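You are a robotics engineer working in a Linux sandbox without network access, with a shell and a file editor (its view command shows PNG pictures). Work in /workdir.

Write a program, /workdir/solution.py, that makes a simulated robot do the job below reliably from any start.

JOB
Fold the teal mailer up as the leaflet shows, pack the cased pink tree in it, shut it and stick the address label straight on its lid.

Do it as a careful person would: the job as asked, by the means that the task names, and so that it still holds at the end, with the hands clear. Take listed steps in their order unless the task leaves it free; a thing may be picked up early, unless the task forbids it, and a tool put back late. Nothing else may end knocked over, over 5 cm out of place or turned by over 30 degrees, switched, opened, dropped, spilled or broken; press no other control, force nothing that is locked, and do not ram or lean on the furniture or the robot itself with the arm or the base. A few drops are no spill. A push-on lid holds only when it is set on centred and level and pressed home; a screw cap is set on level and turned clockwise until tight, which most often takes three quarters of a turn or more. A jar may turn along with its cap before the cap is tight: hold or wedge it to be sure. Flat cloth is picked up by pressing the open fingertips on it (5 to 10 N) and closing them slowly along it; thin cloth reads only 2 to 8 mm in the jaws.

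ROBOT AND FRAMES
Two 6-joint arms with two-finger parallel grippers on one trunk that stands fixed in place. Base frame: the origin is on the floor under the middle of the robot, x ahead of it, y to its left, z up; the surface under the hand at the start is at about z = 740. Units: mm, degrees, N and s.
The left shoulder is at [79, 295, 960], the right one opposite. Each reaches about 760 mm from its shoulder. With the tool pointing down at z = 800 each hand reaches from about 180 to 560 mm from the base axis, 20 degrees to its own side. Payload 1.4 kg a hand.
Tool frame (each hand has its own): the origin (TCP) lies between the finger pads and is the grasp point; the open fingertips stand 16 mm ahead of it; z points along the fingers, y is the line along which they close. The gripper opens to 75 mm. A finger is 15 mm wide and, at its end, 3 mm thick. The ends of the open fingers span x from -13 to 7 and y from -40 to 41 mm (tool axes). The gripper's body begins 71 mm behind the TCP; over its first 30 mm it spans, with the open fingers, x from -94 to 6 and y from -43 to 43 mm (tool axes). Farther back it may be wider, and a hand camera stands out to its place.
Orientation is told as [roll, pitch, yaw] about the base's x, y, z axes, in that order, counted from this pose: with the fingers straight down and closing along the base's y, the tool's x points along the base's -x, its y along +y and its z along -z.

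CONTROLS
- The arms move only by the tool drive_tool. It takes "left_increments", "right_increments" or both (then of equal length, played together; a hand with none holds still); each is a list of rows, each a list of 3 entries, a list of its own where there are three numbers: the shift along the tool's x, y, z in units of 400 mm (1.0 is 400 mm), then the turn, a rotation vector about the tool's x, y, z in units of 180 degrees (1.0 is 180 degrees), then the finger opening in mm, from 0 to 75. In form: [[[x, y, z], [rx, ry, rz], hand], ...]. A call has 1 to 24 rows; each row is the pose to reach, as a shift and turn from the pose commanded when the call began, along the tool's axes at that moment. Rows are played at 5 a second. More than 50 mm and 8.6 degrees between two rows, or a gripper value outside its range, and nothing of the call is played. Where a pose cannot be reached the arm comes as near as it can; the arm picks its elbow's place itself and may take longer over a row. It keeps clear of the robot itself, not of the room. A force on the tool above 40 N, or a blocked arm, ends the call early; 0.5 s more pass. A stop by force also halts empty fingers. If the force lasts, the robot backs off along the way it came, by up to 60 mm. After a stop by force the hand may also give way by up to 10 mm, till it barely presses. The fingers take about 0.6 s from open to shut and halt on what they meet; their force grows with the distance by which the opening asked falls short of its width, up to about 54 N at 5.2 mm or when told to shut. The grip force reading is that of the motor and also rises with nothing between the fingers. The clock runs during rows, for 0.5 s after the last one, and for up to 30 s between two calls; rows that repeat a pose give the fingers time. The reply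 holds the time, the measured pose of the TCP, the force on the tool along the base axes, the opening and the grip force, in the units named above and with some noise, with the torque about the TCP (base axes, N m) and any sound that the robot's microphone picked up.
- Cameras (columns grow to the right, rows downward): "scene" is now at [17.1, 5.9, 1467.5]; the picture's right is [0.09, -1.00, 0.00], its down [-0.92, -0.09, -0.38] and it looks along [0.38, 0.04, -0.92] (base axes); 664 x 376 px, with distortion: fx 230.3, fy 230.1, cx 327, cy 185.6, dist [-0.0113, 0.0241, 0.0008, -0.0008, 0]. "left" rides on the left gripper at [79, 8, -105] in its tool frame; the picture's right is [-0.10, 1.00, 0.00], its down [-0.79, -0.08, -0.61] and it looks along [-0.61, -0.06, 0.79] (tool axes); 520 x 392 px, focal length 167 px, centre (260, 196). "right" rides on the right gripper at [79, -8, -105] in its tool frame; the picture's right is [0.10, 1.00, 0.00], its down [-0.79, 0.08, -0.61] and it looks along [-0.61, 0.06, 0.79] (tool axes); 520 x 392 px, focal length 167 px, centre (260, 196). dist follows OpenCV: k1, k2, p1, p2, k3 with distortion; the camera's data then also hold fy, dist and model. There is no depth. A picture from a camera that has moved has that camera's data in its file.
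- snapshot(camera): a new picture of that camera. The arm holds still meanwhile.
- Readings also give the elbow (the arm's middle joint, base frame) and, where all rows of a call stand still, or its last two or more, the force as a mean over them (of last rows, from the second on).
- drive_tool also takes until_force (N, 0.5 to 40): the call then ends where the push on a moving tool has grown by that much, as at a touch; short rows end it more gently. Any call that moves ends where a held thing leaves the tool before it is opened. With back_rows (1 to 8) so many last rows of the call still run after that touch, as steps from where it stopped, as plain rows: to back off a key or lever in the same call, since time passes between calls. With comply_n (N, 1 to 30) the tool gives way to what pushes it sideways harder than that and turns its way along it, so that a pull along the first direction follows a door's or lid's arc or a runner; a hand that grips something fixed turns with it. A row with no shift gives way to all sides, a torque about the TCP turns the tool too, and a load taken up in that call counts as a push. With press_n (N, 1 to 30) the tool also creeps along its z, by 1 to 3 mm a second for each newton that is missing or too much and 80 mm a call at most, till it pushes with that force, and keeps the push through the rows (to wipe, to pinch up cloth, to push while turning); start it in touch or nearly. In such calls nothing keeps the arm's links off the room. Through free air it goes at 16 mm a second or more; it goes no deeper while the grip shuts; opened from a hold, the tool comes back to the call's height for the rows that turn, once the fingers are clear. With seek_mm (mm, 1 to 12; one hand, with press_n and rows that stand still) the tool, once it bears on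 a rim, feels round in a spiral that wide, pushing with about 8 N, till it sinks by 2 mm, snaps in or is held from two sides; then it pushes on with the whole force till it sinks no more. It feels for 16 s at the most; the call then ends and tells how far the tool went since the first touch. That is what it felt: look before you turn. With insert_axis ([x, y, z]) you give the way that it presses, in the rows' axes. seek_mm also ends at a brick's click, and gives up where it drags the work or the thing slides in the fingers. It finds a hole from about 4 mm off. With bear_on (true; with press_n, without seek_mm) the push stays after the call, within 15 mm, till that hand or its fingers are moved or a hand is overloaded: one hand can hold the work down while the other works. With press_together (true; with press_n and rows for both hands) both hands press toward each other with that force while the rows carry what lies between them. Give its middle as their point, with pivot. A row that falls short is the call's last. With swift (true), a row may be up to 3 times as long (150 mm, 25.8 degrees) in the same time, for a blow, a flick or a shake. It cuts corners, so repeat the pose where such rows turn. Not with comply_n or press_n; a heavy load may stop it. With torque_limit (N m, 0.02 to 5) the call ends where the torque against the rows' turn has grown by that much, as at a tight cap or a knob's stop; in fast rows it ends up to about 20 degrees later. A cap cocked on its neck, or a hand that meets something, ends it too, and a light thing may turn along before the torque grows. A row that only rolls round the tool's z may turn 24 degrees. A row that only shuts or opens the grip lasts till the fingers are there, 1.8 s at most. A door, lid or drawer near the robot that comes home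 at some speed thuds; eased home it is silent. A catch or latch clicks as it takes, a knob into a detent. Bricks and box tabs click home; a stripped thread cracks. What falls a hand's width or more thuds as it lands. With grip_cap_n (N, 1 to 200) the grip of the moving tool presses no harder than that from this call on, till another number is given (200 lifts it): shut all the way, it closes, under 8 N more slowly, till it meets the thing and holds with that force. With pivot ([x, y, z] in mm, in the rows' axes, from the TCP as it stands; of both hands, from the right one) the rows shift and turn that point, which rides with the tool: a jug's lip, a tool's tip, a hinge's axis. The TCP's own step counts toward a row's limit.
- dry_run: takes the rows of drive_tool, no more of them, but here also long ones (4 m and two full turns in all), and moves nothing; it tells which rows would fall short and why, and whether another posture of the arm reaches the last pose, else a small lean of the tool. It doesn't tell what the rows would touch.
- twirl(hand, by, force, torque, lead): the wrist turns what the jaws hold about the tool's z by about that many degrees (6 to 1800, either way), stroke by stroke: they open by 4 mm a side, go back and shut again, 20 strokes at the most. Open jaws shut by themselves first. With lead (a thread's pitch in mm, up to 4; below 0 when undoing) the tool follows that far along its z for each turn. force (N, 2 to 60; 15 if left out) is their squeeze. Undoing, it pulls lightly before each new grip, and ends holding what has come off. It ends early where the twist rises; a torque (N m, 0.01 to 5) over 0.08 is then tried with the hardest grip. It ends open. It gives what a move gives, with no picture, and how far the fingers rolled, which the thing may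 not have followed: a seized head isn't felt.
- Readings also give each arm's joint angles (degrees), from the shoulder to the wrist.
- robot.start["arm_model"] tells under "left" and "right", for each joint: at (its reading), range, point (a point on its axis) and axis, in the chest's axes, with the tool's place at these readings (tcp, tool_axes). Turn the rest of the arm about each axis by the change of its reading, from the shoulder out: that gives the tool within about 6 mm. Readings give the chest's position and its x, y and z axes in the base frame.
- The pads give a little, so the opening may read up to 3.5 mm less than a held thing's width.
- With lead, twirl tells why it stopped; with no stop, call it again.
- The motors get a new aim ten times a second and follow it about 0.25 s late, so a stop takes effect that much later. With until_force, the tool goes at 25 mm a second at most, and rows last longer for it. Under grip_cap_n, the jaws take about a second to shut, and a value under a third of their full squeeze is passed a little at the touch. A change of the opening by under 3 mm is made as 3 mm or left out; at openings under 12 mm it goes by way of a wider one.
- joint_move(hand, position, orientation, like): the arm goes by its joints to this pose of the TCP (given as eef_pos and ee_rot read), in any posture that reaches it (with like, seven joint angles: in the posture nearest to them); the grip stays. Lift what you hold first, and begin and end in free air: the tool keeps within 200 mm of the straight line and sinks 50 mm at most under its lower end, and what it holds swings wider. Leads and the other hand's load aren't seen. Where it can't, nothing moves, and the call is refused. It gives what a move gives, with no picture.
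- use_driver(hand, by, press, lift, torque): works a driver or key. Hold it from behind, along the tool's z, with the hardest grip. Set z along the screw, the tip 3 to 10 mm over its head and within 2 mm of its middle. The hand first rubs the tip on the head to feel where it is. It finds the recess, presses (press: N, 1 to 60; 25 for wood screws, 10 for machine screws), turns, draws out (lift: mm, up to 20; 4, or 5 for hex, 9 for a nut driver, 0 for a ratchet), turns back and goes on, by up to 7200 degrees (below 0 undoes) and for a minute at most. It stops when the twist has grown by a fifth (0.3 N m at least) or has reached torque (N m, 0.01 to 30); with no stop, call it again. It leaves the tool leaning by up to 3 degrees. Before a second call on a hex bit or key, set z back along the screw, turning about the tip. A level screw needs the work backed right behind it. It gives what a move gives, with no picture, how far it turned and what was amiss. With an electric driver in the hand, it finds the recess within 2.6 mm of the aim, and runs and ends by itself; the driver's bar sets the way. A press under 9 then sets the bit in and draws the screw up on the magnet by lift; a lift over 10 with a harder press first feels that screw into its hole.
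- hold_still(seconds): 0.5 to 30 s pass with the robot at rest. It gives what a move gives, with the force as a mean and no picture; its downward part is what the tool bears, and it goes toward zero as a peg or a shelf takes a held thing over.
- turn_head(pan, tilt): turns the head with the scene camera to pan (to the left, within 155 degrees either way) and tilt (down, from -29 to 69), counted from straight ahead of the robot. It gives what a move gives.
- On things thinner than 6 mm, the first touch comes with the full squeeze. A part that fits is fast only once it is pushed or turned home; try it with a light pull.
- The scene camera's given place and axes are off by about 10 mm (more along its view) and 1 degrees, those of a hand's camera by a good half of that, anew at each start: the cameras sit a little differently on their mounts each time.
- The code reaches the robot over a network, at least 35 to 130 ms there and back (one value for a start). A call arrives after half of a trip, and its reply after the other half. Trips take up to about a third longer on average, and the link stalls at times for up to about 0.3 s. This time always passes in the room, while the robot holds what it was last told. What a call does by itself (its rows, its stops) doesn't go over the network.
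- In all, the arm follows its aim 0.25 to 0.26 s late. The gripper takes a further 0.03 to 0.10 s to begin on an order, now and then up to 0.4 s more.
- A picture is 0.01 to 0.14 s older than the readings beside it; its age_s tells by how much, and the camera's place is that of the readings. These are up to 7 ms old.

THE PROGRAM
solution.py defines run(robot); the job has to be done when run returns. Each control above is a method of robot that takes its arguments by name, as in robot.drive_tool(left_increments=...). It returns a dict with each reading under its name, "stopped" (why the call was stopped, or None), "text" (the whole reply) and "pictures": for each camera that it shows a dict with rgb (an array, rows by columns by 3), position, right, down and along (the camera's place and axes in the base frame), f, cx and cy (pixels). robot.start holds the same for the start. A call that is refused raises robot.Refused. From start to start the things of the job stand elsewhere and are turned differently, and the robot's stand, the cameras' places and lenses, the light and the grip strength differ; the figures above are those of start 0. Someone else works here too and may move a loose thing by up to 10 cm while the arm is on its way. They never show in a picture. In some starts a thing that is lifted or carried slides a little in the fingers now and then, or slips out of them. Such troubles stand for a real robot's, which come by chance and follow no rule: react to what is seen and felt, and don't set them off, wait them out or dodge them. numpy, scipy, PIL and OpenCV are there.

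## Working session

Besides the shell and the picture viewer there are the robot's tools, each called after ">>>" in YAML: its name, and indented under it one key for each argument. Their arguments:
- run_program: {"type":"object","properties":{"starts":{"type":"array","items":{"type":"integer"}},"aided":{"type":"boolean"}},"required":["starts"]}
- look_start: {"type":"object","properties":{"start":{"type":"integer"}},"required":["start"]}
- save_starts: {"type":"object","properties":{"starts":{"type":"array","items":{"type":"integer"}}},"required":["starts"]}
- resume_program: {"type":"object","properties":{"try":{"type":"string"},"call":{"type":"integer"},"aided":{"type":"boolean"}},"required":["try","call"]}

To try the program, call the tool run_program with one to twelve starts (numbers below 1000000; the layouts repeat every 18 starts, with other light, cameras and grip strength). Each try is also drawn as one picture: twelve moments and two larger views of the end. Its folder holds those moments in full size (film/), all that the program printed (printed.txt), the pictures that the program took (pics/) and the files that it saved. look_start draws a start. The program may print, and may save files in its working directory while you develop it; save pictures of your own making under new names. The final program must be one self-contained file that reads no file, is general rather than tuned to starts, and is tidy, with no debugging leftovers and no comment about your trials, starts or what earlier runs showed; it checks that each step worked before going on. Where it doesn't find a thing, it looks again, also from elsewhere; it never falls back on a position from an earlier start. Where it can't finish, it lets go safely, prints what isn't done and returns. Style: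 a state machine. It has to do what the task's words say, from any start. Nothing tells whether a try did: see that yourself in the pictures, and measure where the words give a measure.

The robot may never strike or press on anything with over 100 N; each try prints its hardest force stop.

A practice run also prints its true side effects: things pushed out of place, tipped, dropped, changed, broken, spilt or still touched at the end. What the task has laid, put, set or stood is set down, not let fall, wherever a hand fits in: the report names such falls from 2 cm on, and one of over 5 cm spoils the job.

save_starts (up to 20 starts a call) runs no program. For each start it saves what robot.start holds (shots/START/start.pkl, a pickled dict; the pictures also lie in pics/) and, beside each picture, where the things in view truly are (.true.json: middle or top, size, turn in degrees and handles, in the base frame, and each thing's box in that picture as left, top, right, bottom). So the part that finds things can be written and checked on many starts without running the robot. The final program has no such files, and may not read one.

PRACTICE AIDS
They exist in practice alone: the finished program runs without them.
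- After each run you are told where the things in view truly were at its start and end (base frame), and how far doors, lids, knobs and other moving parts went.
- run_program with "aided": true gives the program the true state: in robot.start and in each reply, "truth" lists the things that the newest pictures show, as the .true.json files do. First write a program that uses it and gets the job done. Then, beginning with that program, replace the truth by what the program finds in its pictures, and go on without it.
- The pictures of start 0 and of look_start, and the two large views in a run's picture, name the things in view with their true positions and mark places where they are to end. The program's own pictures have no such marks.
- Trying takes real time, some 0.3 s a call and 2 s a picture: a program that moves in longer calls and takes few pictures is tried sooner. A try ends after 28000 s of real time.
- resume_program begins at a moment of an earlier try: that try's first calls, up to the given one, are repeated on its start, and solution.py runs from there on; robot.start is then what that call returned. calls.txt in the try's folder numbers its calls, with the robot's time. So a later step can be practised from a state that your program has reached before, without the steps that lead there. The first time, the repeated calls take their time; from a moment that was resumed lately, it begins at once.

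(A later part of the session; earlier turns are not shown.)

```bash
cd /workdir; for d in $(ls -d runs/1[01]*_start* runs/9*_start* 2>/dev/null); do if grep -q "move_case" $d/log.txt 2>/dev/null; then echo "== $d"; grep -E "move_case|set_down" $d/log.txt | grep -E "gap 0>" | cut -c1-130 | head -24; fi; done | tail -220
```

```text
== runs/115_start115
48 l [-192.9 -65.3 7.9] err [1.2 1.8 -2.2] rot [0 -0 0] F [-1 -1 3] gap 0>51.8 16N move_case<set_aside
49 l [-191.8 -69.9 26.0] err [2.3 -2.9 -4.1] rot [-1 -0 0] F [-2 -1 5] gap 0>51.8 16N move_case<set_aside
50 l [-300.6 120.3 25.1] err [0.7 -4.1 -5.1] rot [-1 -1 0] F [-1 13 1] gap 0>51.8 16N travel<set_down
51 l [-300.3 120.8 11.8] err [1.0 -3.6 -6.4] rot [-1 -0 0] F [0 2 0] gap 0>51.8 17N settle<set_down
52 l [-300.0 124.4 16.1] err [1.3 0.0 -2.1] rot [-0 -0 -0] F [1 -7 1] gap 0>51.8 16N settle<set_down
53 l [-300.6 123.1 15.6] err [0.8 -1.4 -2.5] rot [-0 -0 -0] F [0 1 2] gap 0>51.8 16N settle<set_down
54 l [-300.1 124.4 17.5] err [1.2 -0.1 -0.6] rot [-0 -0 -0] F [-1 5 2] gap 0>51.8 16N settle<set_down
55 l [-302.2 125.4 20.8] err [-0.9 1.0 2.7] rot [0 0 -0] F [-0 2 1] gap 0>51.8 16N settle<set_down
56 l [-299.6 120.9 6.3] err [1.7 -3.5 -3.8] rot [-1 -0 -0] F [2 -15 -2] gap 0>51.8 16N set_down<move_case
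57 l [-299.5 122.2 6.8] err [0.0 1.3 0.5] rot [-0 -0 -0] F [2 -12 -0] gap 0>51.8 17N set_down<move_case
757 l [408.7 327.2 20.5] err [-1.6 -0.6 -4.5] rot [-0 -0 -0] F [31 -10 2] gap 0>51.8 17N move_case<pack
758 l [406.2 327.7 36.3] err [-4.1 -0.2 -8.6] rot [0 1 -0] F [7 -2 3] gap 0>51.8 16N move_case<pack
760 l [-2.0 3.2 43.6] err [-2.0 3.2 -4.0] rot [1 0 -0] F [1 -1 0] gap 0>51.8 17N travel<set_down
761 l [-2.5 3.9 31.3] err [-2.4 3.8 -4.3] rot [1 0 -0] F [1 -1 0] gap 0>51.8 16N settle<set_down
762 l [0.2 -0.9 35.1] err [0.2 -1.0 -0.5] rot [-0 0 -0] F [0 0 1] gap 0>51.8 16N settle<set_down
763 l [-0.6 0.7 33.7] err [-0.6 0.7 -1.9] rot [0 0 -0] F [-0 2 2] gap 0>51.8 16N settle<set_down
764 l [0.3 0.1 35.5] err [0.3 0.1 -0.0] rot [-0 -0 0] F [-0 2 3] gap 0>51.8 16N settle<set_down
765 l [-2.4 5.4 24.4] err [-2.4 5.4 -3.1] rot [1 1 -0] F [1 -3 -3] gap 0>51.8 16N set_down<move_case
766 l [-2.3 5.1 25.0] err [0.1 -0.4 0.6] rot [-0 -0 -0] F [0 0 -1] gap 0>51.8 16N set_down<move_case
== runs/115_start120
49 l [-57.4 259.6 8.0] err [1.2 0.2 -0.6] rot [0 -0 0] F [1 1 -0] gap 0>51.8 18N move_case<set_aside
50 l [-59.4 258.1 26.5] err [-0.8 -1.3 -2.1] rot [-0 0 0] F [-2 -1 2] gap 0>51.8 18N move_case<set_aside
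51 l [119.3 327.5 25.5] err [-2.0 -0.4 -3.0] rot [-0 1 0] F [-11 -7 -1] gap 0>51.8 18N travel<set_down
52 l [119.0 327.3 13.7] err [-2.3 -0.6 -2.9] rot [-0 1 0] F [-5 -4 -1] gap 0>51.8 17N settle<set_down
53 l [119.4 326.9 12.3] err [-1.9 -1.0 -4.3] rot [-0 0 -0] F [-4 -3 1] gap 0>51.8 18N settle<set_down
54 l [120.5 327.5 14.6] err [-0.8 -0.4 -2.0] rot [-0 0 0] F [3 1 2] gap 0>51.8 18N settle<set_down
55 l [121.5 328.6 17.0] err [0.2 0.7 0.5] rot [-0 -0 0] F [0 -1 2] gap 0>51.8 18N settle<set_down
56 l [121.2 327.0 16.5] err [-0.1 -0.8 -0.1] rot [0 -0 -0] F [7 4 2] gap 0>51.8 18N settle<set_down
57 l [117.6 325.1 6.0] err [-3.7 -2.8 -2.6] rot [-0 1 -0] F [8 5 -2] gap 0>51.8 17N set_down<move_case
58 l [117.0 326.6 6.6] err [-0.6 1.6 0.6] rot [0 0 0] F [-2 -2 -0] gap 0>51.8 18N set_down<move_case
906 l [368.6 287.7 28.1] err [1.2 1.4 3.0] rot [0 -0 1] F [6 -1 -3] gap 0>51.8 15N move_case<pack
907 l [365.3 288.7 44.3] err [-2.1 2.4 -0.8] rot [0 0 1] F [5 -1 1] gap 0>51.8 14N move_case<pack
909 l [2.2 4.2 44.2] err [2.2 4.2 -3.4] rot [1 -0 0] F [-1 2 -1] gap 0>51.8 15N travel<set_down
910 l [2.4 4.9 33.1] err [2.4 4.8 -2.5] rot [1 -0 0] F [-1 0 -2] gap 0>51.8 14N settle<set_down
911 l [0.2 0.3 34.9] err [0.2 0.3 -0.7] rot [0 0 0] F [-1 1 -1] gap 0>51.8 14N settle<set_down
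912 l [0.3 -0.4 35.3] err [0.3 -0.5 -0.3] rot [-0 0 0] F [-2 1 -0] gap 0>51.8 15N settle<set_down
913 l [-0.4 -1.7 32.9] err [-0.4 -1.7 5.3] rot [-0 -0 -0] F [-0 -2 -7] gap 0>51.8 14N set_down<move_case
914 l [1.3 -1.6 32.3] err [1.7 0.1 -0.6] rot [0 0 0] F [-2 2 2] gap 0>51.8 14N set_down<move_case
== runs/115_start131
51 l [155.9 249.3 5.6] err [-2.3 -0.3 -4.6] rot [-0 1 -0] F [2 -0 0] gap 0>51.6 16N move_case<set_aside
52 l [156.1 248.9 24.6] err [-2.1 -0.8 -5.6] rot [-0 1 -0] F [-1 0 2] gap 0>51.6 16N move_case<set_aside
53 l [168.0 452.4 25.6] err [-2.9 -0.5 -4.6] rot [-0 1 0] F [-3 -1 -0] gap 0>51.6 16N travel<set_down
54 l [167.2 452.1 12.7] err [-3.7 -0.7 -5.5] rot [-1 1 0] F [-4 -1 0] gap 0>51.6 16N settle<set_down
55 l [169.3 452.0 13.8] err [-1.5 -0.9 -4.3] rot [-0 0 -0] F [-3 -1 1] gap 0>51.6 16N settle<set_down
56 l [170.1 451.4 15.2] err [-0.8 -1.5 -3.0] rot [-0 0 -0] F [-7 -2 2] gap 0>51.6 16N settle<set_down
57 l [171.3 452.8 19.1] err [0.4 0.0 1.0] rot [0 -0 -0] F [-3 -1 2] gap 0>51.6 16N settle<set_down
58 l [171.0 453.2 19.3] err [0.2 0.3 1.2] rot [0 -0 -0] F [6 2 2] gap 0>51.6 16N settle<set_down
59 l [166.1 451.3 4.4] err [-4.8 -1.5 -5.7] rot [-1 1 -0] F [-1 -0 -2] gap 0>51.6 16N set_down<move_case
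60 l [166.1 451.6 4.7] err [0.1 0.2 0.3] rot [0 0 0] F [-1 -0 -1] gap 0>51.6 16N set_down<move_case
== runs/115_start51
55 l [211.7 318.5 17.2] err [2.6 1.1 2.5] rot [0 -1 -0] F [2 1 -1] gap 0>63.4 15N move_case<set_aside
56 l [204.3 315.1 28.9] err [-4.8 -2.3 -5.8] rot [-0 1 -0] F [1 1 3] gap 0>57.0 14N move_case<set_aside
57 l [304.4 420.2 28.5] err [-5.1 -0.1 -5.0] rot [-0 1 -0] F [20 9 2] gap 0>56.8 14N travel<set_down
58 l [309.0 422.0 25.3] err [-0.5 1.8 3.7] rot [0 -0 -0] F [3 1 -2] gap 0>56.3 16N settle<set_down
59 l [310.3 422.2 24.9] err [0.8 1.9 3.4] rot [0 -0 0] F [10 4 -2] gap 0>56.1 15N settle<set_down
60 l [311.8 421.9 24.8] err [2.3 1.7 3.3] rot [0 -0 0] F [-3 -3 -3] gap 0>56.1 15N settle<set_down
61 l [312.1 422.0 24.8] err [2.6 1.8 3.3] rot [1 -1 0] F [-2 -2 -3] gap 0>56.1 15N settle<set_down
62 l [312.0 421.9 24.7] err [2.5 1.7 3.1] rot [0 -1 0] F [-4 -3 -4] gap 0>56.1 15N settle<set_down
63 l [308.6 417.4 11.9] err [-0.9 -2.9 -1.7] rot [-0 0 -0] F [-2 -1 -3] gap 0>52.1 15N set_down<move_case
64 l [308.5 416.8 11.5] err [-0.1 -0.6 -0.3] rot [-0 0 -0] F [-2 -1 -1] gap 0>52.1 16N set_down<move_case
1005 l [456.2 365.0 18.1] err [-5.1 3.3 -7.0] rot [0 1 0] F [7 -1 0] gap 0>51.9 16N move_case<pack
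1006 l [452.3 365.1 27.6] err [-8.9 3.4 -17.4] rot [1 2 0] F [-1 -0 4] gap 0>51.9 16N move_case<pack
1008 l [-4.5 5.7 39.7] err [-4.5 5.7 -7.9] rot [2 1 0] F [-1 4 0] gap 0>51.9 16N travel<set_down
1009 l [-4.8 7.5 27.2] err [-4.8 7.4 -8.4] rot [2 1 0] F [-0 2 0] gap 0>51.9 16N settle<set_down
1010 l [-1.8 3.5 29.8] err [-1.8 3.4 -5.8] rot [1 0 -0] F [-0 3 3] gap 0>51.9 16N settle<set_down
1011 l [0.7 -1.2 36.4] err [0.7 -1.3 0.8] rot [-0 -0 -0] F [-1 5 3] gap 0>51.9 16N settle<set_down
1012 l [-0.9 1.0 35.2] err [-0.9 1.0 -0.4] rot [0 -0 -0] F [-0 4 3] gap 0>51.9 16N settle<set_down
1013 l [-0.7 1.3 34.9] err [-0.6 1.2 -0.7] rot [0 0 0] F [1 1 2] gap 0>51.9 16N settle<set_down
1014 l [-3.7 10.0 22.5] err [-3.7 9.9 -5.1] rot [2 1 0] F [2 -3 -5] gap 0>51.9 16N set_down<move_case
1015 l [-4.0 9.6 22.9] err [-0.3 -0.4 0.5] rot [-0 0 0] F [0 2 0] gap 0>51.9 16N set_down<move_case
== runs/118_start131
51 l [152.1 233.6 8.5] err [-1.1 0.4 -1.7] rot [0 0 -0] F [-2 1 -0] gap 0>52.0 15N move_case<set_aside
52 l [150.1 233.4 24.0] err [-3.1 0.2 -6.2] rot [0 1 -0] F [-4 1 2] gap 0>52.0 15N move_case<set_aside
53 l [180.7 424.2 25.1] err [-3.4 -0.4 -5.0] rot [-0 1 0] F [-7 -3 -0] gap 0>52.0 16N travel<set_down
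54 l [180.2 423.9 11.9] err [-3.9 -0.7 -6.2] rot [-0 1 0] F [-9 -3 0] gap 0>52.0 16N settle<set_down
55 l [181.0 423.2 10.6] err [-3.1 -1.4 -7.5] rot [-0 1 -0] F [-8 -3 2] gap 0>52.0 16N settle<set_down
56 l [183.8 423.5 17.6] err [-0.3 -1.1 -0.6] rot [-0 -0 -0] F [-3 -1 2] gap 0>52.0 15N settle<set_down
57 l [183.6 424.4 17.8] err [-0.5 -0.1 -0.4] rot [-0 -0 -0] F [2 1 2] gap 0>52.0 15N settle<set_down
58 l [180.0 424.4 7.9] err [-4.1 -0.1 -2.2] rot [-0 1 -0] F [1 0 -3] gap 0>51.6 16N set_down<move_case
59 l [180.6 422.7 7.9] err [0.6 -1.7 0.1] rot [0 0 -0] F [-0 1 -1] gap 0>51.6 16N set_down<move_case
1107 l [430.6 290.4 23.6] err [-0.1 -1.8 -1.3] rot [-0 0 0] F [-8 3 -0] gap 0>51.6 16N move_case<pack
1108 l [426.7 291.7 36.3] err [-4.0 -0.5 -8.7] rot [0 1 0] F [-19 6 1] gap 0>51.6 16N move_case<pack
1110 l [-1.6 1.7 45.2] err [-1.6 1.6 -2.4] rot [1 0 0] F [-2 7 -1] gap 0>51.6 16N travel<set_down
1111 l [-1.0 -0.7 33.6] err [-1.0 -0.8 -2.0] rot [1 0 0] F [-4 11 -0] gap 0>51.6 16N settle<set_down
1112 l [-0.6 1.4 32.2] err [-0.6 1.3 -3.4] rot [0 0 -0] F [-3 10 2] gap 0>51.6 16N settle<set_down
1113 l [-0.5 1.0 35.6] err [-0.5 1.0 0.1] rot [0 0 0] F [-2 6 2] gap 0>51.6 16N settle<set_down
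1114 l [0.6 -0.2 36.5] err [0.6 -0.2 0.9] rot [-0 0 0] F [-2 4 1] gap 0>51.6 16N settle<set_down
1115 l [1.0 -1.8 37.7] err [1.0 -1.8 2.1] rot [-0 -0 0] F [-2 4 0] gap 0>51.6 16N settle<set_down
1116 l [-0.2 0.6 29.9] err [-0.2 0.5 2.3] rot [1 0 0] F [-2 6 -5] gap 0>51.6 16N set_down<move_case
1117 l [0.7 -1.4 32.7] err [0.9 -2.0 2.8] rot [0 -0 0] F [-1 4 -1] gap 0>51.6 16N set_down<move_case
== runs/118_start145
47 l [-311.6 115.0 7.8] err [-1.7 -1.5 -1.3] rot [-0 0 0] F [2 2 -1] gap 0>51.9 15N move_case<set_aside
48 l [-312.1 114.2 27.8] err [-2.2 -2.3 -1.3] rot [-0 0 0] F [1 1 2] gap 0>51.9 15N move_case<set_aside
49 l [-174.8 354.2 24.7] err [-2.9 -2.1 -4.4] rot [-1 1 0] F [-3 -6 -0] gap 0>51.9 15N travel<set_down
50 l [-174.4 353.2 12.4] err [-2.4 -3.0 -4.7] rot [-1 0 -0] F [-1 -2 -0] gap 0>51.9 15N settle<set_down
51 l [-172.5 355.7 14.4] err [-0.5 -0.6 -2.7] rot [-0 0 0] F [-2 -4 1] gap 0>51.9 15N settle<set_down
52 l [-172.8 355.1 13.8] err [-0.8 -1.2 -3.3] rot [-0 0 -0] F [-1 -2 2] gap 0>51.9 15N settle<set_down
53 l [-171.8 356.8 17.7] err [0.1 0.6 0.6] rot [0 -0 -0] F [-1 -2 2] gap 0>51.9 15N settle<set_down
54 l [-172.7 354.5 17.9] err [-0.7 -1.8 0.8] rot [-0 0 0] F [-1 -1 1] gap 0>51.9 15N settle<set_down
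55 l [-174.5 350.0 4.3] err [-2.5 -6.2 -4.8] rot [-1 1 -0] F [-1 -1 -3] gap 0>51.9 15N set_down<move_case
56 l [-174.5 349.5 4.9] err [0.0 -0.5 0.7] rot [0 0 0] F [1 1 -1] gap 0>51.9 14N set_down<move_case
== runs/118_start150
45 l [-22.5 310.4 8.6] err [0.6 0.6 0.1] rot [0 -0 0] F [1 -0 -1] gap 0>51.8 16N move_case<set_aside
46 l [-25.3 309.8 25.5] err [-2.3 0.0 -3.1] rot [0 1 0] F [-1 0 2] gap 0>51.8 16N move_case<set_aside
47 l [112.3 311.8 24.6] err [-3.1 0.1 -4.0] rot [-0 1 0] F [12 0 1] gap 0>51.8 16N travel<set_down
48 l [112.5 311.8 13.4] err [-2.8 0.0 -3.2] rot [-0 1 0] F [5 0 0] gap 0>51.8 16N settle<set_down
49 l [114.8 311.6 14.7] err [-0.6 -0.1 -1.9] rot [-0 0 -0] F [5 0 1] gap 0>51.8 16N settle<set_down
50 l [113.5 312.1 14.4] err [-1.8 0.4 -2.2] rot [-0 0 -0] F [0 -0 1] gap 0>51.8 16N settle<set_down
51 l [116.7 311.0 17.0] err [1.3 -0.7 0.4] rot [-0 -0 0] F [-1 0 2] gap 0>51.8 16N settle<set_down
52 l [115.3 312.0 16.5] err [-0.0 0.2 -0.1] rot [0 0 0] F [-2 0 1] gap 0>51.8 16N settle<set_down
53 l [112.1 313.8 8.7] err [-3.2 2.1 0.2] rot [0 1 0] F [-3 -0 -3] gap 0>51.8 16N set_down<move_case
54 l [111.5 313.7 8.5] err [-0.6 -0.1 -0.2] rot [0 -0 0] F [9 0 0] gap 0>51.8 16N set_down<move_case
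== runs/118_start158
49 l [-9.6 -297.9 17.1] err [-12.5 -0.7 8.0] rot [-0 3 0] F [-1 1 -3] gap 0>57.1 16N move_case<set_aside
50 l [6.3 -298.7 25.8] err [3.4 -1.5 -3.3] rot [-0 -1 0] F [-1 0 3] gap 0>57.1 15N move_case<set_aside
51 l [-219.1 -301.6 25.9] err [1.0 1.6 -3.2] rot [0 -0 -0] F [15 -4 -1] gap 0>57.1 15N travel<set_down
52 l [-219.1 -301.9 15.6] err [1.0 1.4 -1.5] rot [0 -1 -0] F [27 -6 -2] gap 0>56.8 15N settle<set_down
53 l [-221.0 -302.7 15.5] err [-0.9 0.6 -1.6] rot [-0 0 -0] F [39 -9 -2] gap 0>56.5 18N settle<set_down
54 l [-219.4 -303.6 15.3] err [0.7 -0.4 -1.8] rot [-0 0 -0] F [3 -1 1] gap 0>56.5 16N settle<set_down
55 l [-220.7 -304.2 19.2] err [-0.6 -0.9 2.1] rot [-0 0 -0] F [-5 1 1] gap 0>56.5 17N settle<set_down
56 l [-218.5 -302.8 15.7] err [1.6 0.5 -1.4] rot [-0 -0 -0] F [-8 1 1] gap 0>56.5 17N settle<set_down
57 l [-219.4 -304.6 15.5] err [0.7 -1.3 6.4] rot [-0 -0 0] F [5 -1 -5] gap 0>56.3 16N set_down<move_case
58 l [-218.1 -304.0 15.4] err [1.2 0.6 -0.1] rot [-0 -0 -0] F [-12 2 1] gap 0>56.3 16N set_down<move_case
786 l [301.3 290.9 26.2] err [-1.3 -3.9 1.3] rot [-0 0 -0] F [5 -0 -1] gap 0>53.4 14N move_case<set_aside
787 l [297.4 292.3 35.8] err [-5.2 -2.6 -9.1] rot [0 1 -0] F [2 0 3] gap 0>53.4 14N move_case<set_aside
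788 l [99.7 314.9 41.9] err [-3.9 -2.0 -3.0] rot [-0 1 -0] F [-3 2 1] gap 0>53.4 14N travel<set_down
789 l [99.1 314.5 30.8] err [-4.5 -2.4 -2.1] rot [0 1 -0] F [-1 2 -2] gap 0>53.4 15N settle<set_down
790 l [102.0 316.6 32.0] err [-1.5 -0.3 -0.9] rot [0 0 -0] F [-1 3 -2] gap 0>53.4 14N settle<set_down
791 l [102.3 317.1 32.3] err [-1.3 0.2 -0.7] rot [0 0 -0] F [-1 3 -2] gap 0>53.4 14N settle<set_down
792 l [101.8 318.5 31.9] err [-1.8 1.6 -1.1] rot [0 0 0] F [1 2 -2] gap 0>53.4 14N settle<set_down
793 l [103.4 317.0 31.9] err [-0.1 0.1 -1.0] rot [0 0 0] F [-1 2 -1] gap 0>53.4 15N settle<set_down
794 l [102.1 317.4 27.2] err [-1.5 0.5 2.3] rot [-0 0 0] F [3 1 -7] gap 0>53.1 17N set_down<move_case
795 l [101.7 316.5 27.6] err [-0.4 -1.0 0.4] rot [0 -0 0] F [-1 2 1] gap 0>53.1 16N set_down<move_case
827 l [181.7 183.0 27.0] err [-3.5 -2.4 -0.3] rot [0 0 -0] F [4 0 -1] gap 0>57.1 15N move_case<pack
828 l [184.1 183.4 47.0] err [-1.1 -2.0 -0.4] rot [0 0 -0] F [-1 2 1] gap 0>54.5 0N move_case<pack
830 l [-3.8 -2.1 55.2] err [-3.8 -2.1 5.2] rot [-0 0 -0] F [1 1 -3] gap 0>52.8 16N travel<set_down
831 l [-3.5 -2.6 55.0] err [-3.5 -2.6 17.0] rot [-0 0 -0] F [0 3 -8] gap 0>52.8 16N settle<set_down
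== runs/119_start199
57 l [-289.9 118.0 10.2] err [1.0 -0.1 -0.0] rot [-0 -0 -0] F [0 0 -1] gap 0>51.9 16N move_case<set_aside
58 l [-291.3 116.7 27.3] err [-0.4 -1.4 -2.8] rot [-0 0 0] F [-2 0 4] gap 0>51.9 15N move_case<set_aside
59 l [-152.5 376.6 25.3] err [-1.9 -4.0 -4.9] rot [-1 1 -0] F [4 6 0] gap 0>51.9 16N travel<set_down
60 l [-152.6 375.9 11.7] err [-2.0 -4.7 -6.5] rot [-1 1 -0] F [3 5 0] gap 0>51.9 16N settle<set_down
61 l [-153.0 379.0 14.9] err [-2.4 -1.6 -3.3] rot [-1 0 0] F [3 4 1] gap 0>51.9 15N settle<set_down
62 l [-149.8 381.2 18.9] err [0.8 0.6 0.7] rot [-0 -0 0] F [-1 -2 1] gap 0>51.9 16N settle<set_down
63 l [-149.8 381.7 18.0] err [0.7 1.1 -0.2] rot [0 0 0] F [-3 -6 1] gap 0>51.9 15N settle<set_down
64 l [-150.2 378.7 15.7] err [0.4 -1.9 -2.5] rot [-0 0 -0] F [-5 -7 2] gap 0>51.9 16N settle<set_down
65 l [-151.8 374.8 5.1] err [-1.2 -5.8 -5.1] rot [-1 1 -0] F [-4 -5 -3] gap 0>51.9 16N set_down<move_case
66 l [-150.0 375.9 6.0] err [1.9 1.1 1.0] rot [0 -0 0] F [-4 -5 -0] gap 0>51.9 16N set_down<move_case
783 l [175.5 201.7 76.2] err [0.2 1.1 0.5] rot [0 0 0] F [-2 -0 -1] gap 0>0.0 38N travel<move_case
791 l [342.8 60.1 11.6] err [1.1 0.1 1.4] rot [0 -0 -0] F [-5 1 -1] gap 0>51.9 16N move_case<set_aside
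792 l [338.4 62.2 21.1] err [-3.4 2.2 -9.0] rot [1 1 0] F [-12 2 2] gap 0>51.9 16N move_case<set_aside
793 l [151.0 46.2 25.9] err [-3.6 2.4 -4.3] rot [0 1 0] F [1 -2 2] gap 0>51.9 16N travel<set_down
794 l [153.7 44.7 16.6] err [-0.9 1.0 -1.6] rot [-0 0 0] F [0 -1 -0] gap 0>51.9 16N settle<set_down
795 l [153.8 43.8 14.8] err [-0.8 0.0 -3.4] rot [0 0 -0] F [-1 0 1] gap 0>51.9 16N settle<set_down
796 l [152.8 44.4 16.0] err [-1.7 0.7 -2.2] rot [-0 0 -0] F [2 -3 2] gap 0>51.9 16N settle<set_down
797 l [154.7 42.0 20.2] err [0.1 -1.7 2.0] rot [0 -0 0] F [-1 0 1] gap 0>51.9 16N settle<set_down
798 l [153.7 43.6 16.7] err [-0.9 -0.2 -1.5] rot [0 -0 0] F [3 -2 2] gap 0>51.9 16N settle<set_down
799 l [153.0 43.5 11.5] err [-1.6 -0.2 1.3] rot [-0 0 0] F [-2 2 -3] gap 0>51.9 16N set_down<move_case
800 l [152.2 44.2 12.2] err [-0.8 0.7 0.8] rot [0 0 -0] F [2 -2 -0] gap 0>51.9 16N set_down<move_case
835 l [270.9 268.3 23.1] err [-0.6 1.1 -1.9] rot [0 0 0] F [2 -1 -0] gap 0>51.9 16N move_case<pack
836 l [270.2 269.7 41.5] err [-1.3 2.5 -3.5] rot [1 0 0] F [-0 0 2] gap 0>51.9 16N move_case<pack
837 l [178.4 186.3 157.9] err [0.0 0.0 0.0] rot [-0 0 -0] F [0 0 0] gap 0>23.4 0N travel<set_down
== runs/119_start201
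51 l [189.2 231.7 8.5] err [-1.0 0.2 -1.7] rot [-0 0 -0] F [-2 -2 -0] gap 0>52.5 15N move_case<set_aside
52 l [188.5 231.2 25.3] err [-1.7 -0.3 -4.9] rot [-0 1 -0] F [-5 -3 3] gap 0>52.5 14N move_case<set_aside
54 l [268.6 450.0 26.0] err [-3.5 -2.3 -4.1] rot [-0 1 -0] F [9 3 0] gap 0>52.2 15N travel<set_down
55 l [267.7 449.6 13.3] err [-4.4 -2.7 -4.9] rot [-0 1 -0] F [7 2 -0] gap 0>52.2 16N settle<set_down
56 l [271.5 452.1 14.9] err [-0.6 -0.1 -3.3] rot [-0 0 0] F [8 2 1] gap 0>52.2 15N settle<set_down
57 l [271.5 451.8 16.6] err [-0.6 -0.5 -1.5] rot [-0 0 0] F [-0 0 1] gap 0>52.2 16N settle<set_down
58 l [271.8 452.5 16.7] err [-0.3 0.3 -1.5] rot [0 0 -0] F [-1 -0 2] gap 0>52.2 16N settle<set_down
59 l [271.9 452.4 16.9] err [-0.2 0.1 -1.3] rot [-0 -0 -0] F [2 0 2] gap 0>52.2 16N settle<set_down
60 l [267.2 450.5 6.6] err [-4.9 -1.7 -3.6] rot [-0 1 0] F [12 4 -3] gap 0>52.2 15N set_down<move_case
61 l [267.7 450.8 6.9] err [0.5 0.2 0.4] rot [0 -0 0] F [-0 0 1] gap 0>52.2 15N set_down<move_case
823 l [414.3 164.0 26.3] err [0.0 0.6 1.3] rot [0 -0 -0] F [7 -3 -1] gap 0>52.5 14N move_case<pack
824 l [408.9 165.5 37.9] err [-5.4 2.0 -7.0] rot [1 1 -0] F [12 -5 3] gap 0>52.5 15N move_case<pack
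826 l [-2.0 4.3 44.2] err [-2.0 4.3 -3.4] rot [1 0 0] F [2 -2 0] gap 0>52.5 15N travel<set_down
827 l [-1.9 3.0 32.4] err [-1.9 3.0 -3.1] rot [1 0 0] F [2 -0 0] gap 0>52.5 15N settle<set_down
828 l [-0.0 1.5 34.1] err [0.0 1.4 -1.4] rot [0 0 -0] F [1 1 1] gap 0>52.5 15N settle<set_down
829 l [0.2 0.6 34.5] err [0.2 0.6 -1.1] rot [0 0 -0] F [-1 2 2] gap 0>52.5 14N settle<set_down
830 l [0.4 -0.2 36.3] err [0.4 -0.2 0.8] rot [-0 0 -0] F [-2 2 2] gap 0>52.5 14N settle<set_down
831 l [-0.2 0.4 35.8] err [-0.2 0.4 0.2] rot [-0 -0 -0] F [-0 -0 1] gap 0>52.5 14N settle<set_down
832 l [-1.5 2.6 30.0] err [-1.5 2.6 2.5] rot [0 0 0] F [1 -4 -7] gap 0>52.2 14N set_down<move_case
833 l [-1.3 2.7 29.9] err [0.2 0.1 -0.1] rot [0 0 0] F [-1 2 1] gap 0>52.2 14N set_down<move_case
== runs/119_start204
45 l [-37.7 317.4 15.8] err [3.1 -0.9 1.7] rot [-0 -0 -0] F [-2 1 -1] gap 0>60.5 15N move_case<set_aside
46 l [-44.7 318.4 30.2] err [-3.9 0.1 -4.0] rot [0 1 -0] F [1 0 3] gap 0>57.1 15N move_case<set_aside
47 l [115.3 337.9 29.3] err [-4.5 -0.7 -3.6] rot [-0 1 0] F [38 4 4] gap 0>57.1 14N travel<set_down
48 l [118.1 337.6 21.7] err [-1.8 -1.0 0.7] rot [0 0 0] F [11 2 -0] gap 0>56.7 16N settle<set_down
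49 l [119.7 338.2 21.5] err [-0.2 -0.3 0.5] rot [0 0 0] F [2 1 -1] gap 0>56.7 15N settle<set_down
50 l [116.4 338.6 8.8] err [-3.5 0.0 -4.2] rot [0 1 -0] F [13 2 -1] gap 0>52.1 14N set_down<move_case
51 l [116.9 338.5 9.4] err [0.6 -0.1 0.7] rot [-0 0 -0] F [-15 -1 -2] gap 0>52.1 14N set_down<move_case
693 l [285.8 205.2 31.6] err [0.8 -1.7 2.2] rot [-0 -0 -0] F [14 -7 -0] gap 0>59.4 15N move_case<pack
694 l [283.3 207.2 43.3] err [-1.8 0.3 -6.1] rot [-0 1 0] F [-5 3 2] gap 0>59.4 15N move_case<pack
695 l [-21.6 18.9 194.8] err [0.0 0.0 0.0] rot [0 -0 -0] F [0 0 0] gap 0>44.5 0N travel<set_down
696 l [286.1 206.7 50.2] err [1.0 -0.3 0.8] rot [0 0 0] F [-23 12 -2] gap 0>0.0 0N travel<set_down
697 l [284.5 206.9 37.2] err [-0.6 0.0 -0.2] rot [0 -0 0] F [7 -3 -0] gap 0>0.0 0N settle<set_down
698 l [277.9 208.4 18.9] err [-7.1 1.5 -10.5] rot [0 2 -0] F [11 -5 -1] gap 0>0.0 0N set_down<move_case
699 l [277.9 208.3 18.9] err [0.1 -0.1 0.0] rot [-0 -0 0] F [-1 0 -1] gap 0>0.0 0N set_down<move_case
== runs/119_start206
47 l [166.8 197.1 11.0] err [0.7 -0.6 0.8] rot [-0 -0 -0] F [3 -0 -1] gap 0>52.1 15N move_case<set_aside
48 l [161.8 198.8 24.8] err [-4.3 1.1 -5.3] rot [-0 1 0] F [-2 -1 2] gap 0>52.1 15N move_case<set_aside
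49 l [200.6 371.2 22.9] err [-6.5 -2.7 -7.3] rot [-0 1 -0] F [15 2 0] gap 0>52.1 15N travel<set_down
50 l [200.8 372.1 12.6] err [-6.3 -1.8 -5.6] rot [-0 1 -0] F [11 1 -1] gap 0>52.1 16N settle<set_down
51 l [207.3 374.3 16.8] err [0.2 0.4 -1.4] rot [0 0 -0] F [8 1 -0] gap 0>52.1 15N settle<set_down
52 l [207.0 374.1 16.1] err [-0.0 0.2 -2.1] rot [0 -0 0] F [6 1 1] gap 0>52.1 15N settle<set_down
53 l [206.2 373.8 16.6] err [-0.9 -0.1 -1.6] rot [-0 0 0] F [-0 0 1] gap 0>52.1 15N settle<set_down
54 l [204.8 373.1 15.3] err [-2.3 -0.8 -2.9] rot [-0 0 -0] F [2 0 2] gap 0>52.1 15N settle<set_down
55 l [204.3 371.5 9.5] err [-2.8 -2.4 -0.7] rot [-0 1 -0] F [2 1 -3] gap 0>51.8 17N set_down<move_case
56 l [204.9 371.8 10.1] err [0.7 0.3 0.6] rot [0 -0 0] F [-6 -1 0] gap 0>51.8 16N set_down<move_case
730 l [484.6 239.9 25.2] err [-4.3 -2.4 0.2] rot [-0 1 -0] F [15 -8 -1] gap 0>51.8 17N move_case<pack
731 l [482.3 241.1 39.8] err [-6.5 -1.1 -5.3] rot [-0 1 -0] F [24 -12 3] gap 0>51.8 17N move_case<pack
733 l [-6.5 6.2 47.7] err [-6.5 6.1 0.2] rot [1 0 -0] F [3 -8 -2] gap 0>51.8 16N travel<set_down
734 l [-5.6 4.9 37.4] err [-5.6 4.9 1.8] rot [1 0 -0] F [3 -10 -3] gap 0>51.8 17N settle<set_down
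735 l [-0.0 1.9 32.5] err [-0.0 1.8 -3.0] rot [0 0 -0] F [3 -13 -2] gap 0>51.8 16N settle<set_down
736 l [-1.6 0.2 35.0] err [-1.6 0.2 -0.6] rot [0 -0 -0] F [3 -11 -1] gap 0>51.8 16N settle<set_down
737 l [0.7 0.2 35.4] err [0.7 0.1 -0.1] rot [0 0 0] F [3 -8 -1] gap 0>51.8 16N settle<set_down
738 l [1.5 0.7 34.9] err [1.5 0.7 -0.7] rot [0 -0 0] F [2 -7 -1] gap 0>51.8 16N settle<set_down
739 l [1.0 5.6 29.6] err [1.0 5.5 2.1] rot [0 0 0] F [2 -11 -5] gap 0>51.8 17N set_down<move_case
740 l [-0.2 10.6 29.2] err [-1.2 5.0 -0.4] rot [0 0 0] F [1 -9 -0] gap 0>51.8 16N set_down<move_case
```

```bash
cd /workdir; cat src/g_paths.py
```

```text
from f_plan import *

# ---------------------------------------------------------------------------
# The paths that fold the mailer
# ---------------------------------------------------------------------------

OVERBEND = 138.0   # card keeps about six tenths of a bend, so a wall bent this far stands nearly upright
PACKED = shift(0, 0, CARD) @ spin(0, 0, 90)   # the case in the mailer


def rest_angle(bend):
    """Where a crease comes to rest after a bend."""
    return max(0.64 * (bend - 10), 0)


def renewable(maker):
    """The path can be made again for other crease angles."""
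    def make(folds, *rest, **named):
        path = maker(folds, *rest, **named)
        path.renew = lambda folds: maker(folds, *rest, **named)
        return path
    return make


def finger_corner(side, gap):
    return HEEL + (0, side * 0.52 * gap, 0)


def choices(*options):
    return grid(*options).T


def pinch_path(folds, point, yaw, inner, width, run_up, crease, touching, pitch, shove):
    """One finger presses `run_up` short of a point of a crease, the other takes the edge `width` beyond it.
    The hand rolls over and the edge rises with it, while the pressing finger slides into the crease.
    `inner` is the side of the tool that the pressing finger is on. A crease that is still flat is the hardest:
    it wants the whole fingertip against the edge, so a small pitch, and the arm shoves the edge in."""
    def stage(roll, height=0, slack=0):
        short = np.interp(roll, (16, 36), (run_up, 0))
        gap = (width * cosd(rest) + short + slack - 3) / 1.04
        place = shift(np.add(point, (0, 0, height + 2.5 * sind(roll))))
        pose = place @ posed(short * inward, yaw, pitch, -inner * roll, finger_corner(inner, gap))
        return pose, gap, creased(folds, **{crease: max(roll, 0) + rest})

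    rest, inward = folds[INDEX[crease]], apply(spin(0, 0, yaw), (0, inner, 0))
    return Path([stage(-2.5, height, 7) for height in (40, 6, 0)]
                + [stage(roll) for roll in (-2.5, 4, 10, 16, 22, 29, 36)] + [stage(47, slack=-4)], touching,
                bias=-pitch * (0.15 if rest < 6 else 0.01), contact=finger_corner(inner, width),
                press=2 * [0] + 9 * [16], shove=inward * (shove if rest < 6 else 2.5))


PITCHES = (-1, -5, -10, -17, -25, -35)


def front_pinch(folds):
    along, pitch = choices((-40, 30, 70), PITCHES[:4 if folds[INDEX['front']] < 6 else None])
    return pinch_path(folds, vec(-59, along, CARD), -90, 1, 57.6, 16, 'front',
                      ('bottom', 'front', 'left front ear', 'right front ear'), pitch, 8)


def back_pinch(folds):
    """The outer finger stands in the notch between an ear and a wing."""
    return pinch_path(folds, (61.9, 105, CARD), -86, -1, 50.8, 14, 'back',
                      ('left outer', 'bottom', 'back', 'left back ear', 'left wing'), np.array(PITCHES), 8)


def side_pinch(folds):
    return pinch_path(folds, (-10, 153, CARD), 0, -1, 55.5, 8, 'left inner', ('left outer', 'left top', 'left inner'),
                      np.array(PITCHES), 2.5)


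@renewable
def front_roll(folds, last):
    """The hand takes the raised front wall and turns with it. The more upright it stays, the less its ears
    are in the way of the sides."""
    def stage(wall, depth, gap, lead=0, back_off=0):
        state = creased(folds, front=wall)
        hold = posed(vec(-59 - depth, along, CARD / 2), -90, pitch, 90 - lead) @ shift(0, 0, -back_off)
        return frame_of('front', state) @ hold, gap, state

    along, pitch = choices((-50, -25, 25, 50, 70), (5, -5, -15, -25, -35, -45))
    rest = folds[INDEX['front']]
    lead = np.clip(75 - rest, 0, 36)
    return Path([stage(rest, 44, 30, lead, 30), stage(rest, 44, 30, lead)]
                + [stage(a, 38, 3) for a in np.linspace(rest + lead, last, 8)]
                + [stage(a, 38, 3) for a in np.linspace(last, 88, 5)[1:]] + [stage(88, 38, 30, 0, 45)],
                ('front', 'left front ear', 'right front ear'), bias=(OVERBEND - last) / 1.5, press=2)


@renewable
def back_roll(folds, last=OVERBEND):
    """The hand takes a wing and carries the lid round the back wall's crease, so that the lid stays straight."""
    pitch, bend = choices(np.arange(-15, -80, -5), (0, 12, 25))

    def stage(angle, back_off, gap):
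        state = creased(folds, back=angle)
        wing = nudge(vec(0, 0, 0, bend * np.clip((90 - angle) / 60, 0, 1), 0, 0), (0, 76.5, CARD / 2))
        hold = posed((186, 100, CARD / 2), -90, pitch, -90)
        return frame_of('lid', state) @ shift(-back_off * hold[:, :3, 2]) @ wing @ hold, gap, state

    rest = folds[INDEX['back']]
    crease = apply(inv(stage(90, 0, 3)[0]), (59, 85, 59))
    return Path([stage(rest, 50, 36), stage(rest, 0, 36)]
                + [stage(a, 0, 3) for a in np.linspace(rest, last, 12)]
                + [stage(a, 0, 3) for a in np.linspace(last, 0.62 * last, 6)[1:]] + [stage(0.62 * last, 50, 36)],
                ('left wing', 'lid', 'tuck'), bias=bend / 10 + (OVERBEND - last) / 4, contact=crease)


def poke_path(folds, name, point, last, inset=0):
    """A fingertip pushes a panel round its crease, and may move in toward it by `inset`."""
    def stage(angle, away):
        state = creased(folds, **{name: angle})
        M = frame_of(name, state)
        return poking(apply(M, (point[0], point[1] - inset * min(angle / 60, 1), -away)), M[:3, 2]), 0, state

    rest = folds[INDEX[name]]
    angles = np.linspace(rest, last, int((last - rest) / 19) + 2)
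    return Path([stage(rest, 14)] + [stage(a, 0) for a in angles], free=True)


def ear_poke(folds, wall, last=138):
    """The push is low on the ear, where it hardly leans the wall, unless a creased side is in the way.
    It may lift the side a little off the table."""
    folds = creased(folds, left_outer=max(folds[INDEX['left outer']], 8))
    x, y = (100, 118) if folds[INDEX['left top']] > 20 else (75, 124)
    return poke_path(folds, f'left {wall} ear', (x if wall == 'back' else -x, y), last)


SIDE_PANELS = ('left outer', 'left top', 'left inner', 'left front ear', 'left back ear')


def top_roll(folds):
    """The side's narrow top bends only if it is clamped. One finger slides under the inner wall as far as the
    top's crease; the hand bends that crease over, and then raises the side."""
    along, pitch = choices((-45, -35, -25, -15), (-10, -16, -22, -28))

    def slide(y, z, gap):
        return posed(vec(along, y, z), 0, pitch, -58, finger_corner(1, gap)), gap, folds

    def clamp(outer, top, gap=3, back_off=0):
        state = creased(folds, left_outer=outer, left_top=top, left_inner=0)
        hold = posed(vec(along, 146.6 + back_off, CARD / 2), 0, pitch, -90, HEEL)
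        return frame_of('left top', state) @ hold, gap, state

    wide = np.clip(0.85 * (folds[INDEX['left inner']] - 25), 0, 41)
    return Path([slide(228, 16, 34 + wide), slide(212, 5, 34 + wide), slide(185, 4, 30 + wide / 2), slide(162, 3.5, 16),
                 slide(148.5, 3.5, 9)]
                + [clamp(*angles) for angles in ((3, 29), (3, 50), (2, 72), (1, 95), (0, 115), (3, 93), (15, 76),
                                                 (30, 68), (45, 62), (58, 56), (32, 60))]
                + [clamp(32, 60, 24, 70)], SIDE_PANELS, snug=9, press=6 * [0] + 4 * [7] + 7 * [0])


@renewable
def side_close(folds):
    """The open hand straddles the side, leaning out, and its outer finger brings the outer wall upright.
    The inner finger then takes the inner wall round and down; leaning in, the hand seats the tabs."""
    along, pitch = choices((-5, -20, 10), (0, -10, -20, -30, -40))

    def stage(outer, lean=42, gap=75, depth=11, bend=None, clear=0):
        state = creased(folds, back=88, left_outer=outer, **({'left_top': 80, 'left_inner': bend} if bend else {}))
        slope = max(outer, 48)
        point = vec(along, 89.5 + 58 * cosd(outer) - depth * cosd(slope) + clear * sind(slope),
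                    1.3 + 58 * sind(outer) - depth * sind(slope) - clear * cosd(slope))
        point[:, 2] = np.maximum(point[:, 2], 4)
        return posed(point, 0, pitch, -lean, finger_corner(1, gap)), gap, state

    rest = folds[INDEX['left outer']]
    return Path([stage(rest, depth=depth, clear=clear) for depth, clear in ((-58, 6.5), (-9, 6.5), (-7, 13), (11, 12))]
                + [stage(a) for a in np.linspace(rest, 90, 5)]
                + [stage(90, *rest) for rest in ((42, 48), (20, 46, 12, 10), (0, 46, 14, 30), (0, 39, 27, 52),
                                                 (0, 29, 36, 70), (-8, 20, 38, 86, 4), (-8, 14, 38, 100, 4),
                                                 (8, 10, 34, 100), (0, 9, 26, 100), (-14, 9, 26, 100, 3),
                                                 (0, 24, -15, 100))],
                SIDE_PANELS, snug=4, contact=finger_corner(1, 48), press=17 * [0] + [16, 16, 0])


def side_press(folds):
    """The shut fingers stand across the top of a closed side."""
    yaw, pitch, roll = choices((90, -90), (-10, -4, 4, 10), np.arange(-40, 41, 10))
    return Path([(posed((0, 83, WALL + z), yaw, pitch, roll), 0, folds) for z in (25, 1)], SIDE_PANELS,
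                bias=abs(pitch) / 5 + abs(roll) / 20, press=(0, 24))


@renewable
def wing_hold(folds, sweep):
    """The hand takes the lid across the crease of a flat wing, clear of the tuck flap's way."""
    along, flip, slant = choices((180, 192, 204), (1, -1), (30, 40, 50, 60, 70))
    take = frame_of('lid', folds) @ posed(vec(along, 64, CARD / 2), -90 * flip, -slant * flip, -90 * flip)
    return Path([(take @ shift(0, 0, -75), 34, folds), (take, 34, folds), (take, 3, folds)], ('lid', 'left wing'),
                bias=-along / 30, press=4, sweep=sweep, contact=PAD)


@renewable
def tuck_hold(folds, sweep):
    """The hand takes the tuck flap, which keeps the lid from leaning."""
    along, flip, pitch = choices((-35, -15, 10), (1, -1), np.arange(-48, 49, 12))
    clear, take = (frame_of('tuck', folds) @ posed(vec(x, along, CARD / 2), -90 * flip, pitch, -90 * flip)
                   for x in (305, 245))
    return Path([(clear, 30, folds), (take, 30, folds), (take, 3, folds)], ['tuck'],
                bias=along / 15 + abs(pitch) / 40, press=5, sweep=sweep, contact=PAD, lever=0.5)


def tuck_poke(folds, last=110):
    """The tuck flap is bent no more than needed: its spring against the front wall keeps the lid shut."""
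    return poke_path(folds, 'tuck', (274, -20), last)


def wing_poke(folds, last=155):
    """A wing has to stand square by itself, or it catches on the side as the lid comes down."""
    return poke_path(folds, 'left wing', (180, 117), last, 5)


@renewable
def lid_close(folds):
    """One finger goes down behind the lid while the other draws the tuck flap in. Held so, the lid is turned
    until the flap is behind the front wall; the finger on the lid then presses it home."""
    along, flip, pitch = choices((-35, -10, 15), (1, -1), (-40, -28, -15, -3, 12))

    def stage(depth, gap, clear, lean, lid, tuck):
        state = creased(folds, lid=lid, tuck=tuck)
        pose = posed(vec(231.5 - depth, along, -clear), -90 * flip, pitch, -flip * (90 + lean), HEEL)
        return frame_of('lid', state) @ pose @ shift(0, -0.52 * gap * flip, 0), gap, state

    def drawn(tuck, lid, clear=0, lean=20, reach=30):
        """The front fingertip is on the flap, `reach` from its crease."""
        across = CARD / 2 * (1 - cosd(tuck)) + reach * sind(tuck) + clear
        depth = across * sind(lean) / cosd(lean) - reach * cosd(tuck) - CARD / 2 * sind(tuck)
        return stage(depth, across / cosd(lean) / 1.04, clear, lean, lid, tuck)

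    lid, tuck = folds[INDEX['lid']], folds[INDEX['tuck']]
    touch = drawn(tuck, lid, 4)
    return Path([(touch[0] @ shift(0, 0, -back), *touch[1:]) for back in (60, 10)]
                + [drawn(tuck + share * (110 - tuck), lid, clear) for share, clear in ((0.35, 4), (0.7, 3), (1, 0))]
                + [drawn(110, angle) for angle in np.linspace(lid, 69, 6)[1:]]
                + [stage(*rest) for rest in ((23, 44, 0, 42, 72, 100), (23, 62, 0, 70, 76, 99), (23, 64, 0, 84, 90, 90),
                                             (23, 64, 45, 84, 90, 90))],
                ('lid', 'tuck'), bias=abs(pitch) / 40 + abs(along) / 30, contact=PAD, snug=2, press=10)


def hold_path(folds, points, touching, press, lean=52, count=1, sweep=None, gap=0):
    """The fingertips come down on one of the points and stay there for `count` stages."""
    turns = posed((0, 0, 0), *choices(range(0, 360, 15), range(-50, 51, 10)), at=np.zeros(3)) if gap else TURNS[::3]
    turns = turns[turns[:, 2, 2] < -cosd(lean)]
    poses = np.concatenate([poking(np.array(point), np.array([0, 0, -1.0]), turns) for point in points])
    if gap:
        tips = carry(poses, TIP + grid([0], (-gap / 2 - 6, gap / 2 + 6), [0])) * (1, 1, 0)
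        poses = poses[card_distance(folded(folds), tips, [PANELS[INDEX[name]] for name in touching]).min(0).max(1) < 1]
    if len(poses):
        return Path([(shift(0, 0, 12) @ poses, gap, folds)] + count * [(poses, gap, folds)], touching, press=press,
                    sweep=sweep)


@renewable
def handle_path(folds, count=2, press=0, sweep=None):
    """The hand takes the raised front wall from above, and keeps it upright until `count` stages are over."""
    along, flip, pitch = choices((-50, -38, -26, 26, 38, 55), (1, -1), (-50, -42, -34, -24, -10, 5, 20, 35))
    upright = creased(folds, front=90)
    take, keep = (frame_of('front', state) @ posed(vec(-93, along, CARD / 2), -90 * flip, pitch, 90 * flip)
                  for state in (folds, upright))
    above = shift(52 * frame_of('front', folds)[:3, :3] @ (-1, 0, 0)) @ take
    return Path([(above, 26, folds), (take, 26, folds)] + (count - 1) * [(keep, 3, upright)],
                ['front'] + [ear for ear in ('left front ear', 'right front ear') if folds[INDEX[ear]] < 20],
                bias=abs(pitch + 10) / 40, press=press, sweep=sweep, contact=PAD)


def front_hold(folds, sweep):
    if folds[INDEX['front']] > 60 and not sweep.moves[INDEX['front']]:
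        return handle_path(folds, press=9, sweep=sweep)


@renewable
def ear_hold(folds, sweep):
    """The hand takes a back ear from above and sets it on the bottom, which brings the back wall upright."""
    flip, pitch = choices((1, -1), np.arange(-64, 65, 8))
    upright = creased(folds, back=90)
    take, keep = (frame_of('left back ear', state) @ posed(vec(90, 118, CARD / 2), -90 * flip, pitch, -90 * flip)
                  for state in (folds, upright))
    return Path([(take @ shift(0, 0, -45), 26, folds), (take, 26, folds), (keep, 3, upright)],
                ['left back ear'], press=9, sweep=sweep, contact=PAD)


def side_hold(folds, sweep):
    """A side only closes over ears that lie level, so a back wall that leans out has to be held up."""
    return (ear_hold if folds[INDEX['back']] < 81 else front_hold)(folds, sweep)


def fingertip_hold(folds, sweep, gap=0, press=15):
    """Fingertips press on a panel that lies flat. Only spread ones keep the mailer from turning."""
    points, moves = [(0, -45, CARD), (0, 45, CARD)], sweep.moves
    for side, s in SIDE.items():
        if folds[INDEX[f'{side} outer']] < 8 and not moves[INDEX[f'{side} inner']]:
            points += [(x, y * s, CARD) for x, y in ((-20, 115), (20, 115), (0, 112), (0, 132), (-15, 137))]
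    touching = [p.name for p, m, angle in zip(PANELS, moves, folds)
                if not m and angle < 8 and p.name.endswith(('bottom', 'outer'))]
    return hold_path(folds, points, touching, press, sweep=sweep, gap=gap)


def case_path(folds, origin, target):
    """The hand comes down on the tree's case, and sets it down elsewhere. Its pitch stays as it is;
    a roll or a skew that it needs for reach goes, since the case settles between the pads."""
    flip, pitch, roll, along, skew, turn = choices((0, 180), np.arange(-40, 41, 10), (0, -12, 12, -22, 22, -30, 30),
                                                   (0, -18, 18), (0, -12, 12), (0, 180))
    middle = vec(along, 0, 25 + abs(roll) / 5)
    take = origin @ posed(middle, flip + skew, pitch, roll, at=PAD)
    put = target @ spin(0, 0, turn) @ posed(middle, flip, pitch, at=PAD)
    return Path([(take @ shift(0, 0, -70), 75, folds), (take, 75, folds), (put, 63, folds),
                 (shift(0, 0, 75) @ put, 63, folds)],
                bias=abs(pitch) / 20 + (abs(roll) + abs(along) / 2 + abs(skew)) / 3)
```

```bash
cd /workdir; grep -n -E "^[0-9]+-[0-9]+ \[|: " runs/119_start206/printed.txt | sed -n '1,200p' | cut -c1-200 | tail -52; grep -n "^## " runs/119_start206/log.txt | tail -40 | head -14
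```

```text
106:bend the left wing: there is no place where the hands can do it
107:1059-1059 [22] bend the right wing: TROUBLE |  | est 528 28 47 3s 479M
108:bend the right wing: there is no place where the hands can do it
112:1062-1094 [24] shut the lid: False | Lwing ?/106 | est 558 59 46 87s 479M
113:1094-1094 [21] bend the left wing: TROUBLE |  | est 558 59 46 2s 479M
114:bend the left wing: there is no place where the hands can do it
115:1097-1097 [22] bend the right wing: TROUBLE |  | est 558 59 46 2s 479M
116:bend the right wing: there is no place where the hands can do it
120:1100-1132 [24] shut the lid: False | tuck ?/51 Lwing ?/122 | est 591 90 45 80s 479M
122:1132-1132 [21] bend the left wing: TROUBLE |  | est 591 90 45 3s 479M
123:bend the left wing: no hand can move the mailer
124:1135-1135 [22] bend the right wing: TROUBLE |  | est 591 90 45 3s 479M
125:bend the right wing: there is no place where the hands can do it
130:1138-1170 [24] shut the lid: False | lid ?/39 tuck ?/63 Lwing ?/93 | est 630 172 27 87s 479M
133:1170-1210 [21] bend the left wing: True | lid ?/53 tuck ?/160 Lwing ?/89 Rwing ?/97 | est 663 169 24 104s 479M
134:1210-1210 [22] bend the right wing: TROUBLE |  | est 663 169 24 3s 479M
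135:bend the right wing: there is no place where the hands can do it
139:1213-1243 [24] shut the lid: False | lid ?/44 tuck ?/59 Rwing ?/92 | est 699 177 21 78s 479M
144:1243-1280 [21] bend the left wing: True | lid ?/59 tuck ?/2 | est 722 168 18 104s 479M
145:1280-1280 [22] bend the right wing: TROUBLE |  | est 722 168 18 2s 479M
146:bend the right wing: there is no place where the hands can do it
149:1283-1283 [23] line the mailer up: TROUBLE |  | est 724 167 18 10s 479M
150:line the mailer up: no hand can move the mailer
153:1286-1286 [23] line the mailer up: TROUBLE |  | est 724 167 18 10s 479M
154:line the mailer up: no hand can move the mailer
157:1289-1289 [23] line the mailer up: TROUBLE |  | est 723 167 18 10s 479M
158:line the mailer up: no hand can move the mailer
160:1292-1297 [25] take the label: TROUBLE | lid ?/88 | est 722 166 18 8s 479M
161:take the label: no hand can bring the label
162:1300-1304 [25] take the label: TROUBLE |  | est 721 166 18 6s 479M
163:take the label: no hand can bring the label
164:1307-1311 [25] take the label: TROUBLE |  | est 721 166 18 6s 479M
165:take the label: no hand can bring the label
166:1314-1318 [25] take the label: TROUBLE |  | est 721 166 18 6s 479M
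167:take the label: no hand can bring the label
168:1321-1325 [25] take the label: TROUBLE |  | est 721 166 18 6s 479M
169:take the label: no hand can bring the label
170:1328-1332 [25] take the label: TROUBLE |  | est 721 166 18 6s 479M
171:take the label: no hand can bring the label
172:1335-1339 [25] take the label: TROUBLE |  | est 721 166 18 6s 479M
173:take the label: no hand can bring the label
174:1342-1346 [25] take the label: TROUBLE |  | est 721 166 18 6s 479M
175:take the label: no hand can bring the label
176:1349-1353 [25] take the label: TROUBLE |  | est 722 166 18 6s 479M
177:take the label: no hand can bring the label
178:1356-1360 [25] take the label: TROUBLE |  | est 721 166 18 6s 479M
179:take the label: no hand can bring the label
180:1363-1367 [25] take the label: TROUBLE |  | est 721 166 18 6s 479M
181:take the label: no hand can bring the label
182:1370-1374 [25] take the label: TROUBLE |  | est 722 166 18 5s 479M
183:take the label: no hand can bring the label
184:Not done: take the label; lay the label on the lid; press the label down
1141:## 1059 bend the right wing TROUBLE
1143:## 1062 bend the right wing True
1144:## 1062 line the mailer up True
1173:## 1094 shut the lid False
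1174:## 1094 bend the left wing TROUBLE
1176:## 1097 bend the left wing True
1177:## 1097 bend the right wing TROUBLE
1179:## 1100 bend the right wing True
1180:## 1100 line the mailer up True
1209:## 1132 shut the lid False
1210:## 1132 bend the left wing TROUBLE
1212:## 1135 bend the left wing True
1213:## 1135 bend the right wing TROUBLE
1215:## 1138 bend the right wing True
```

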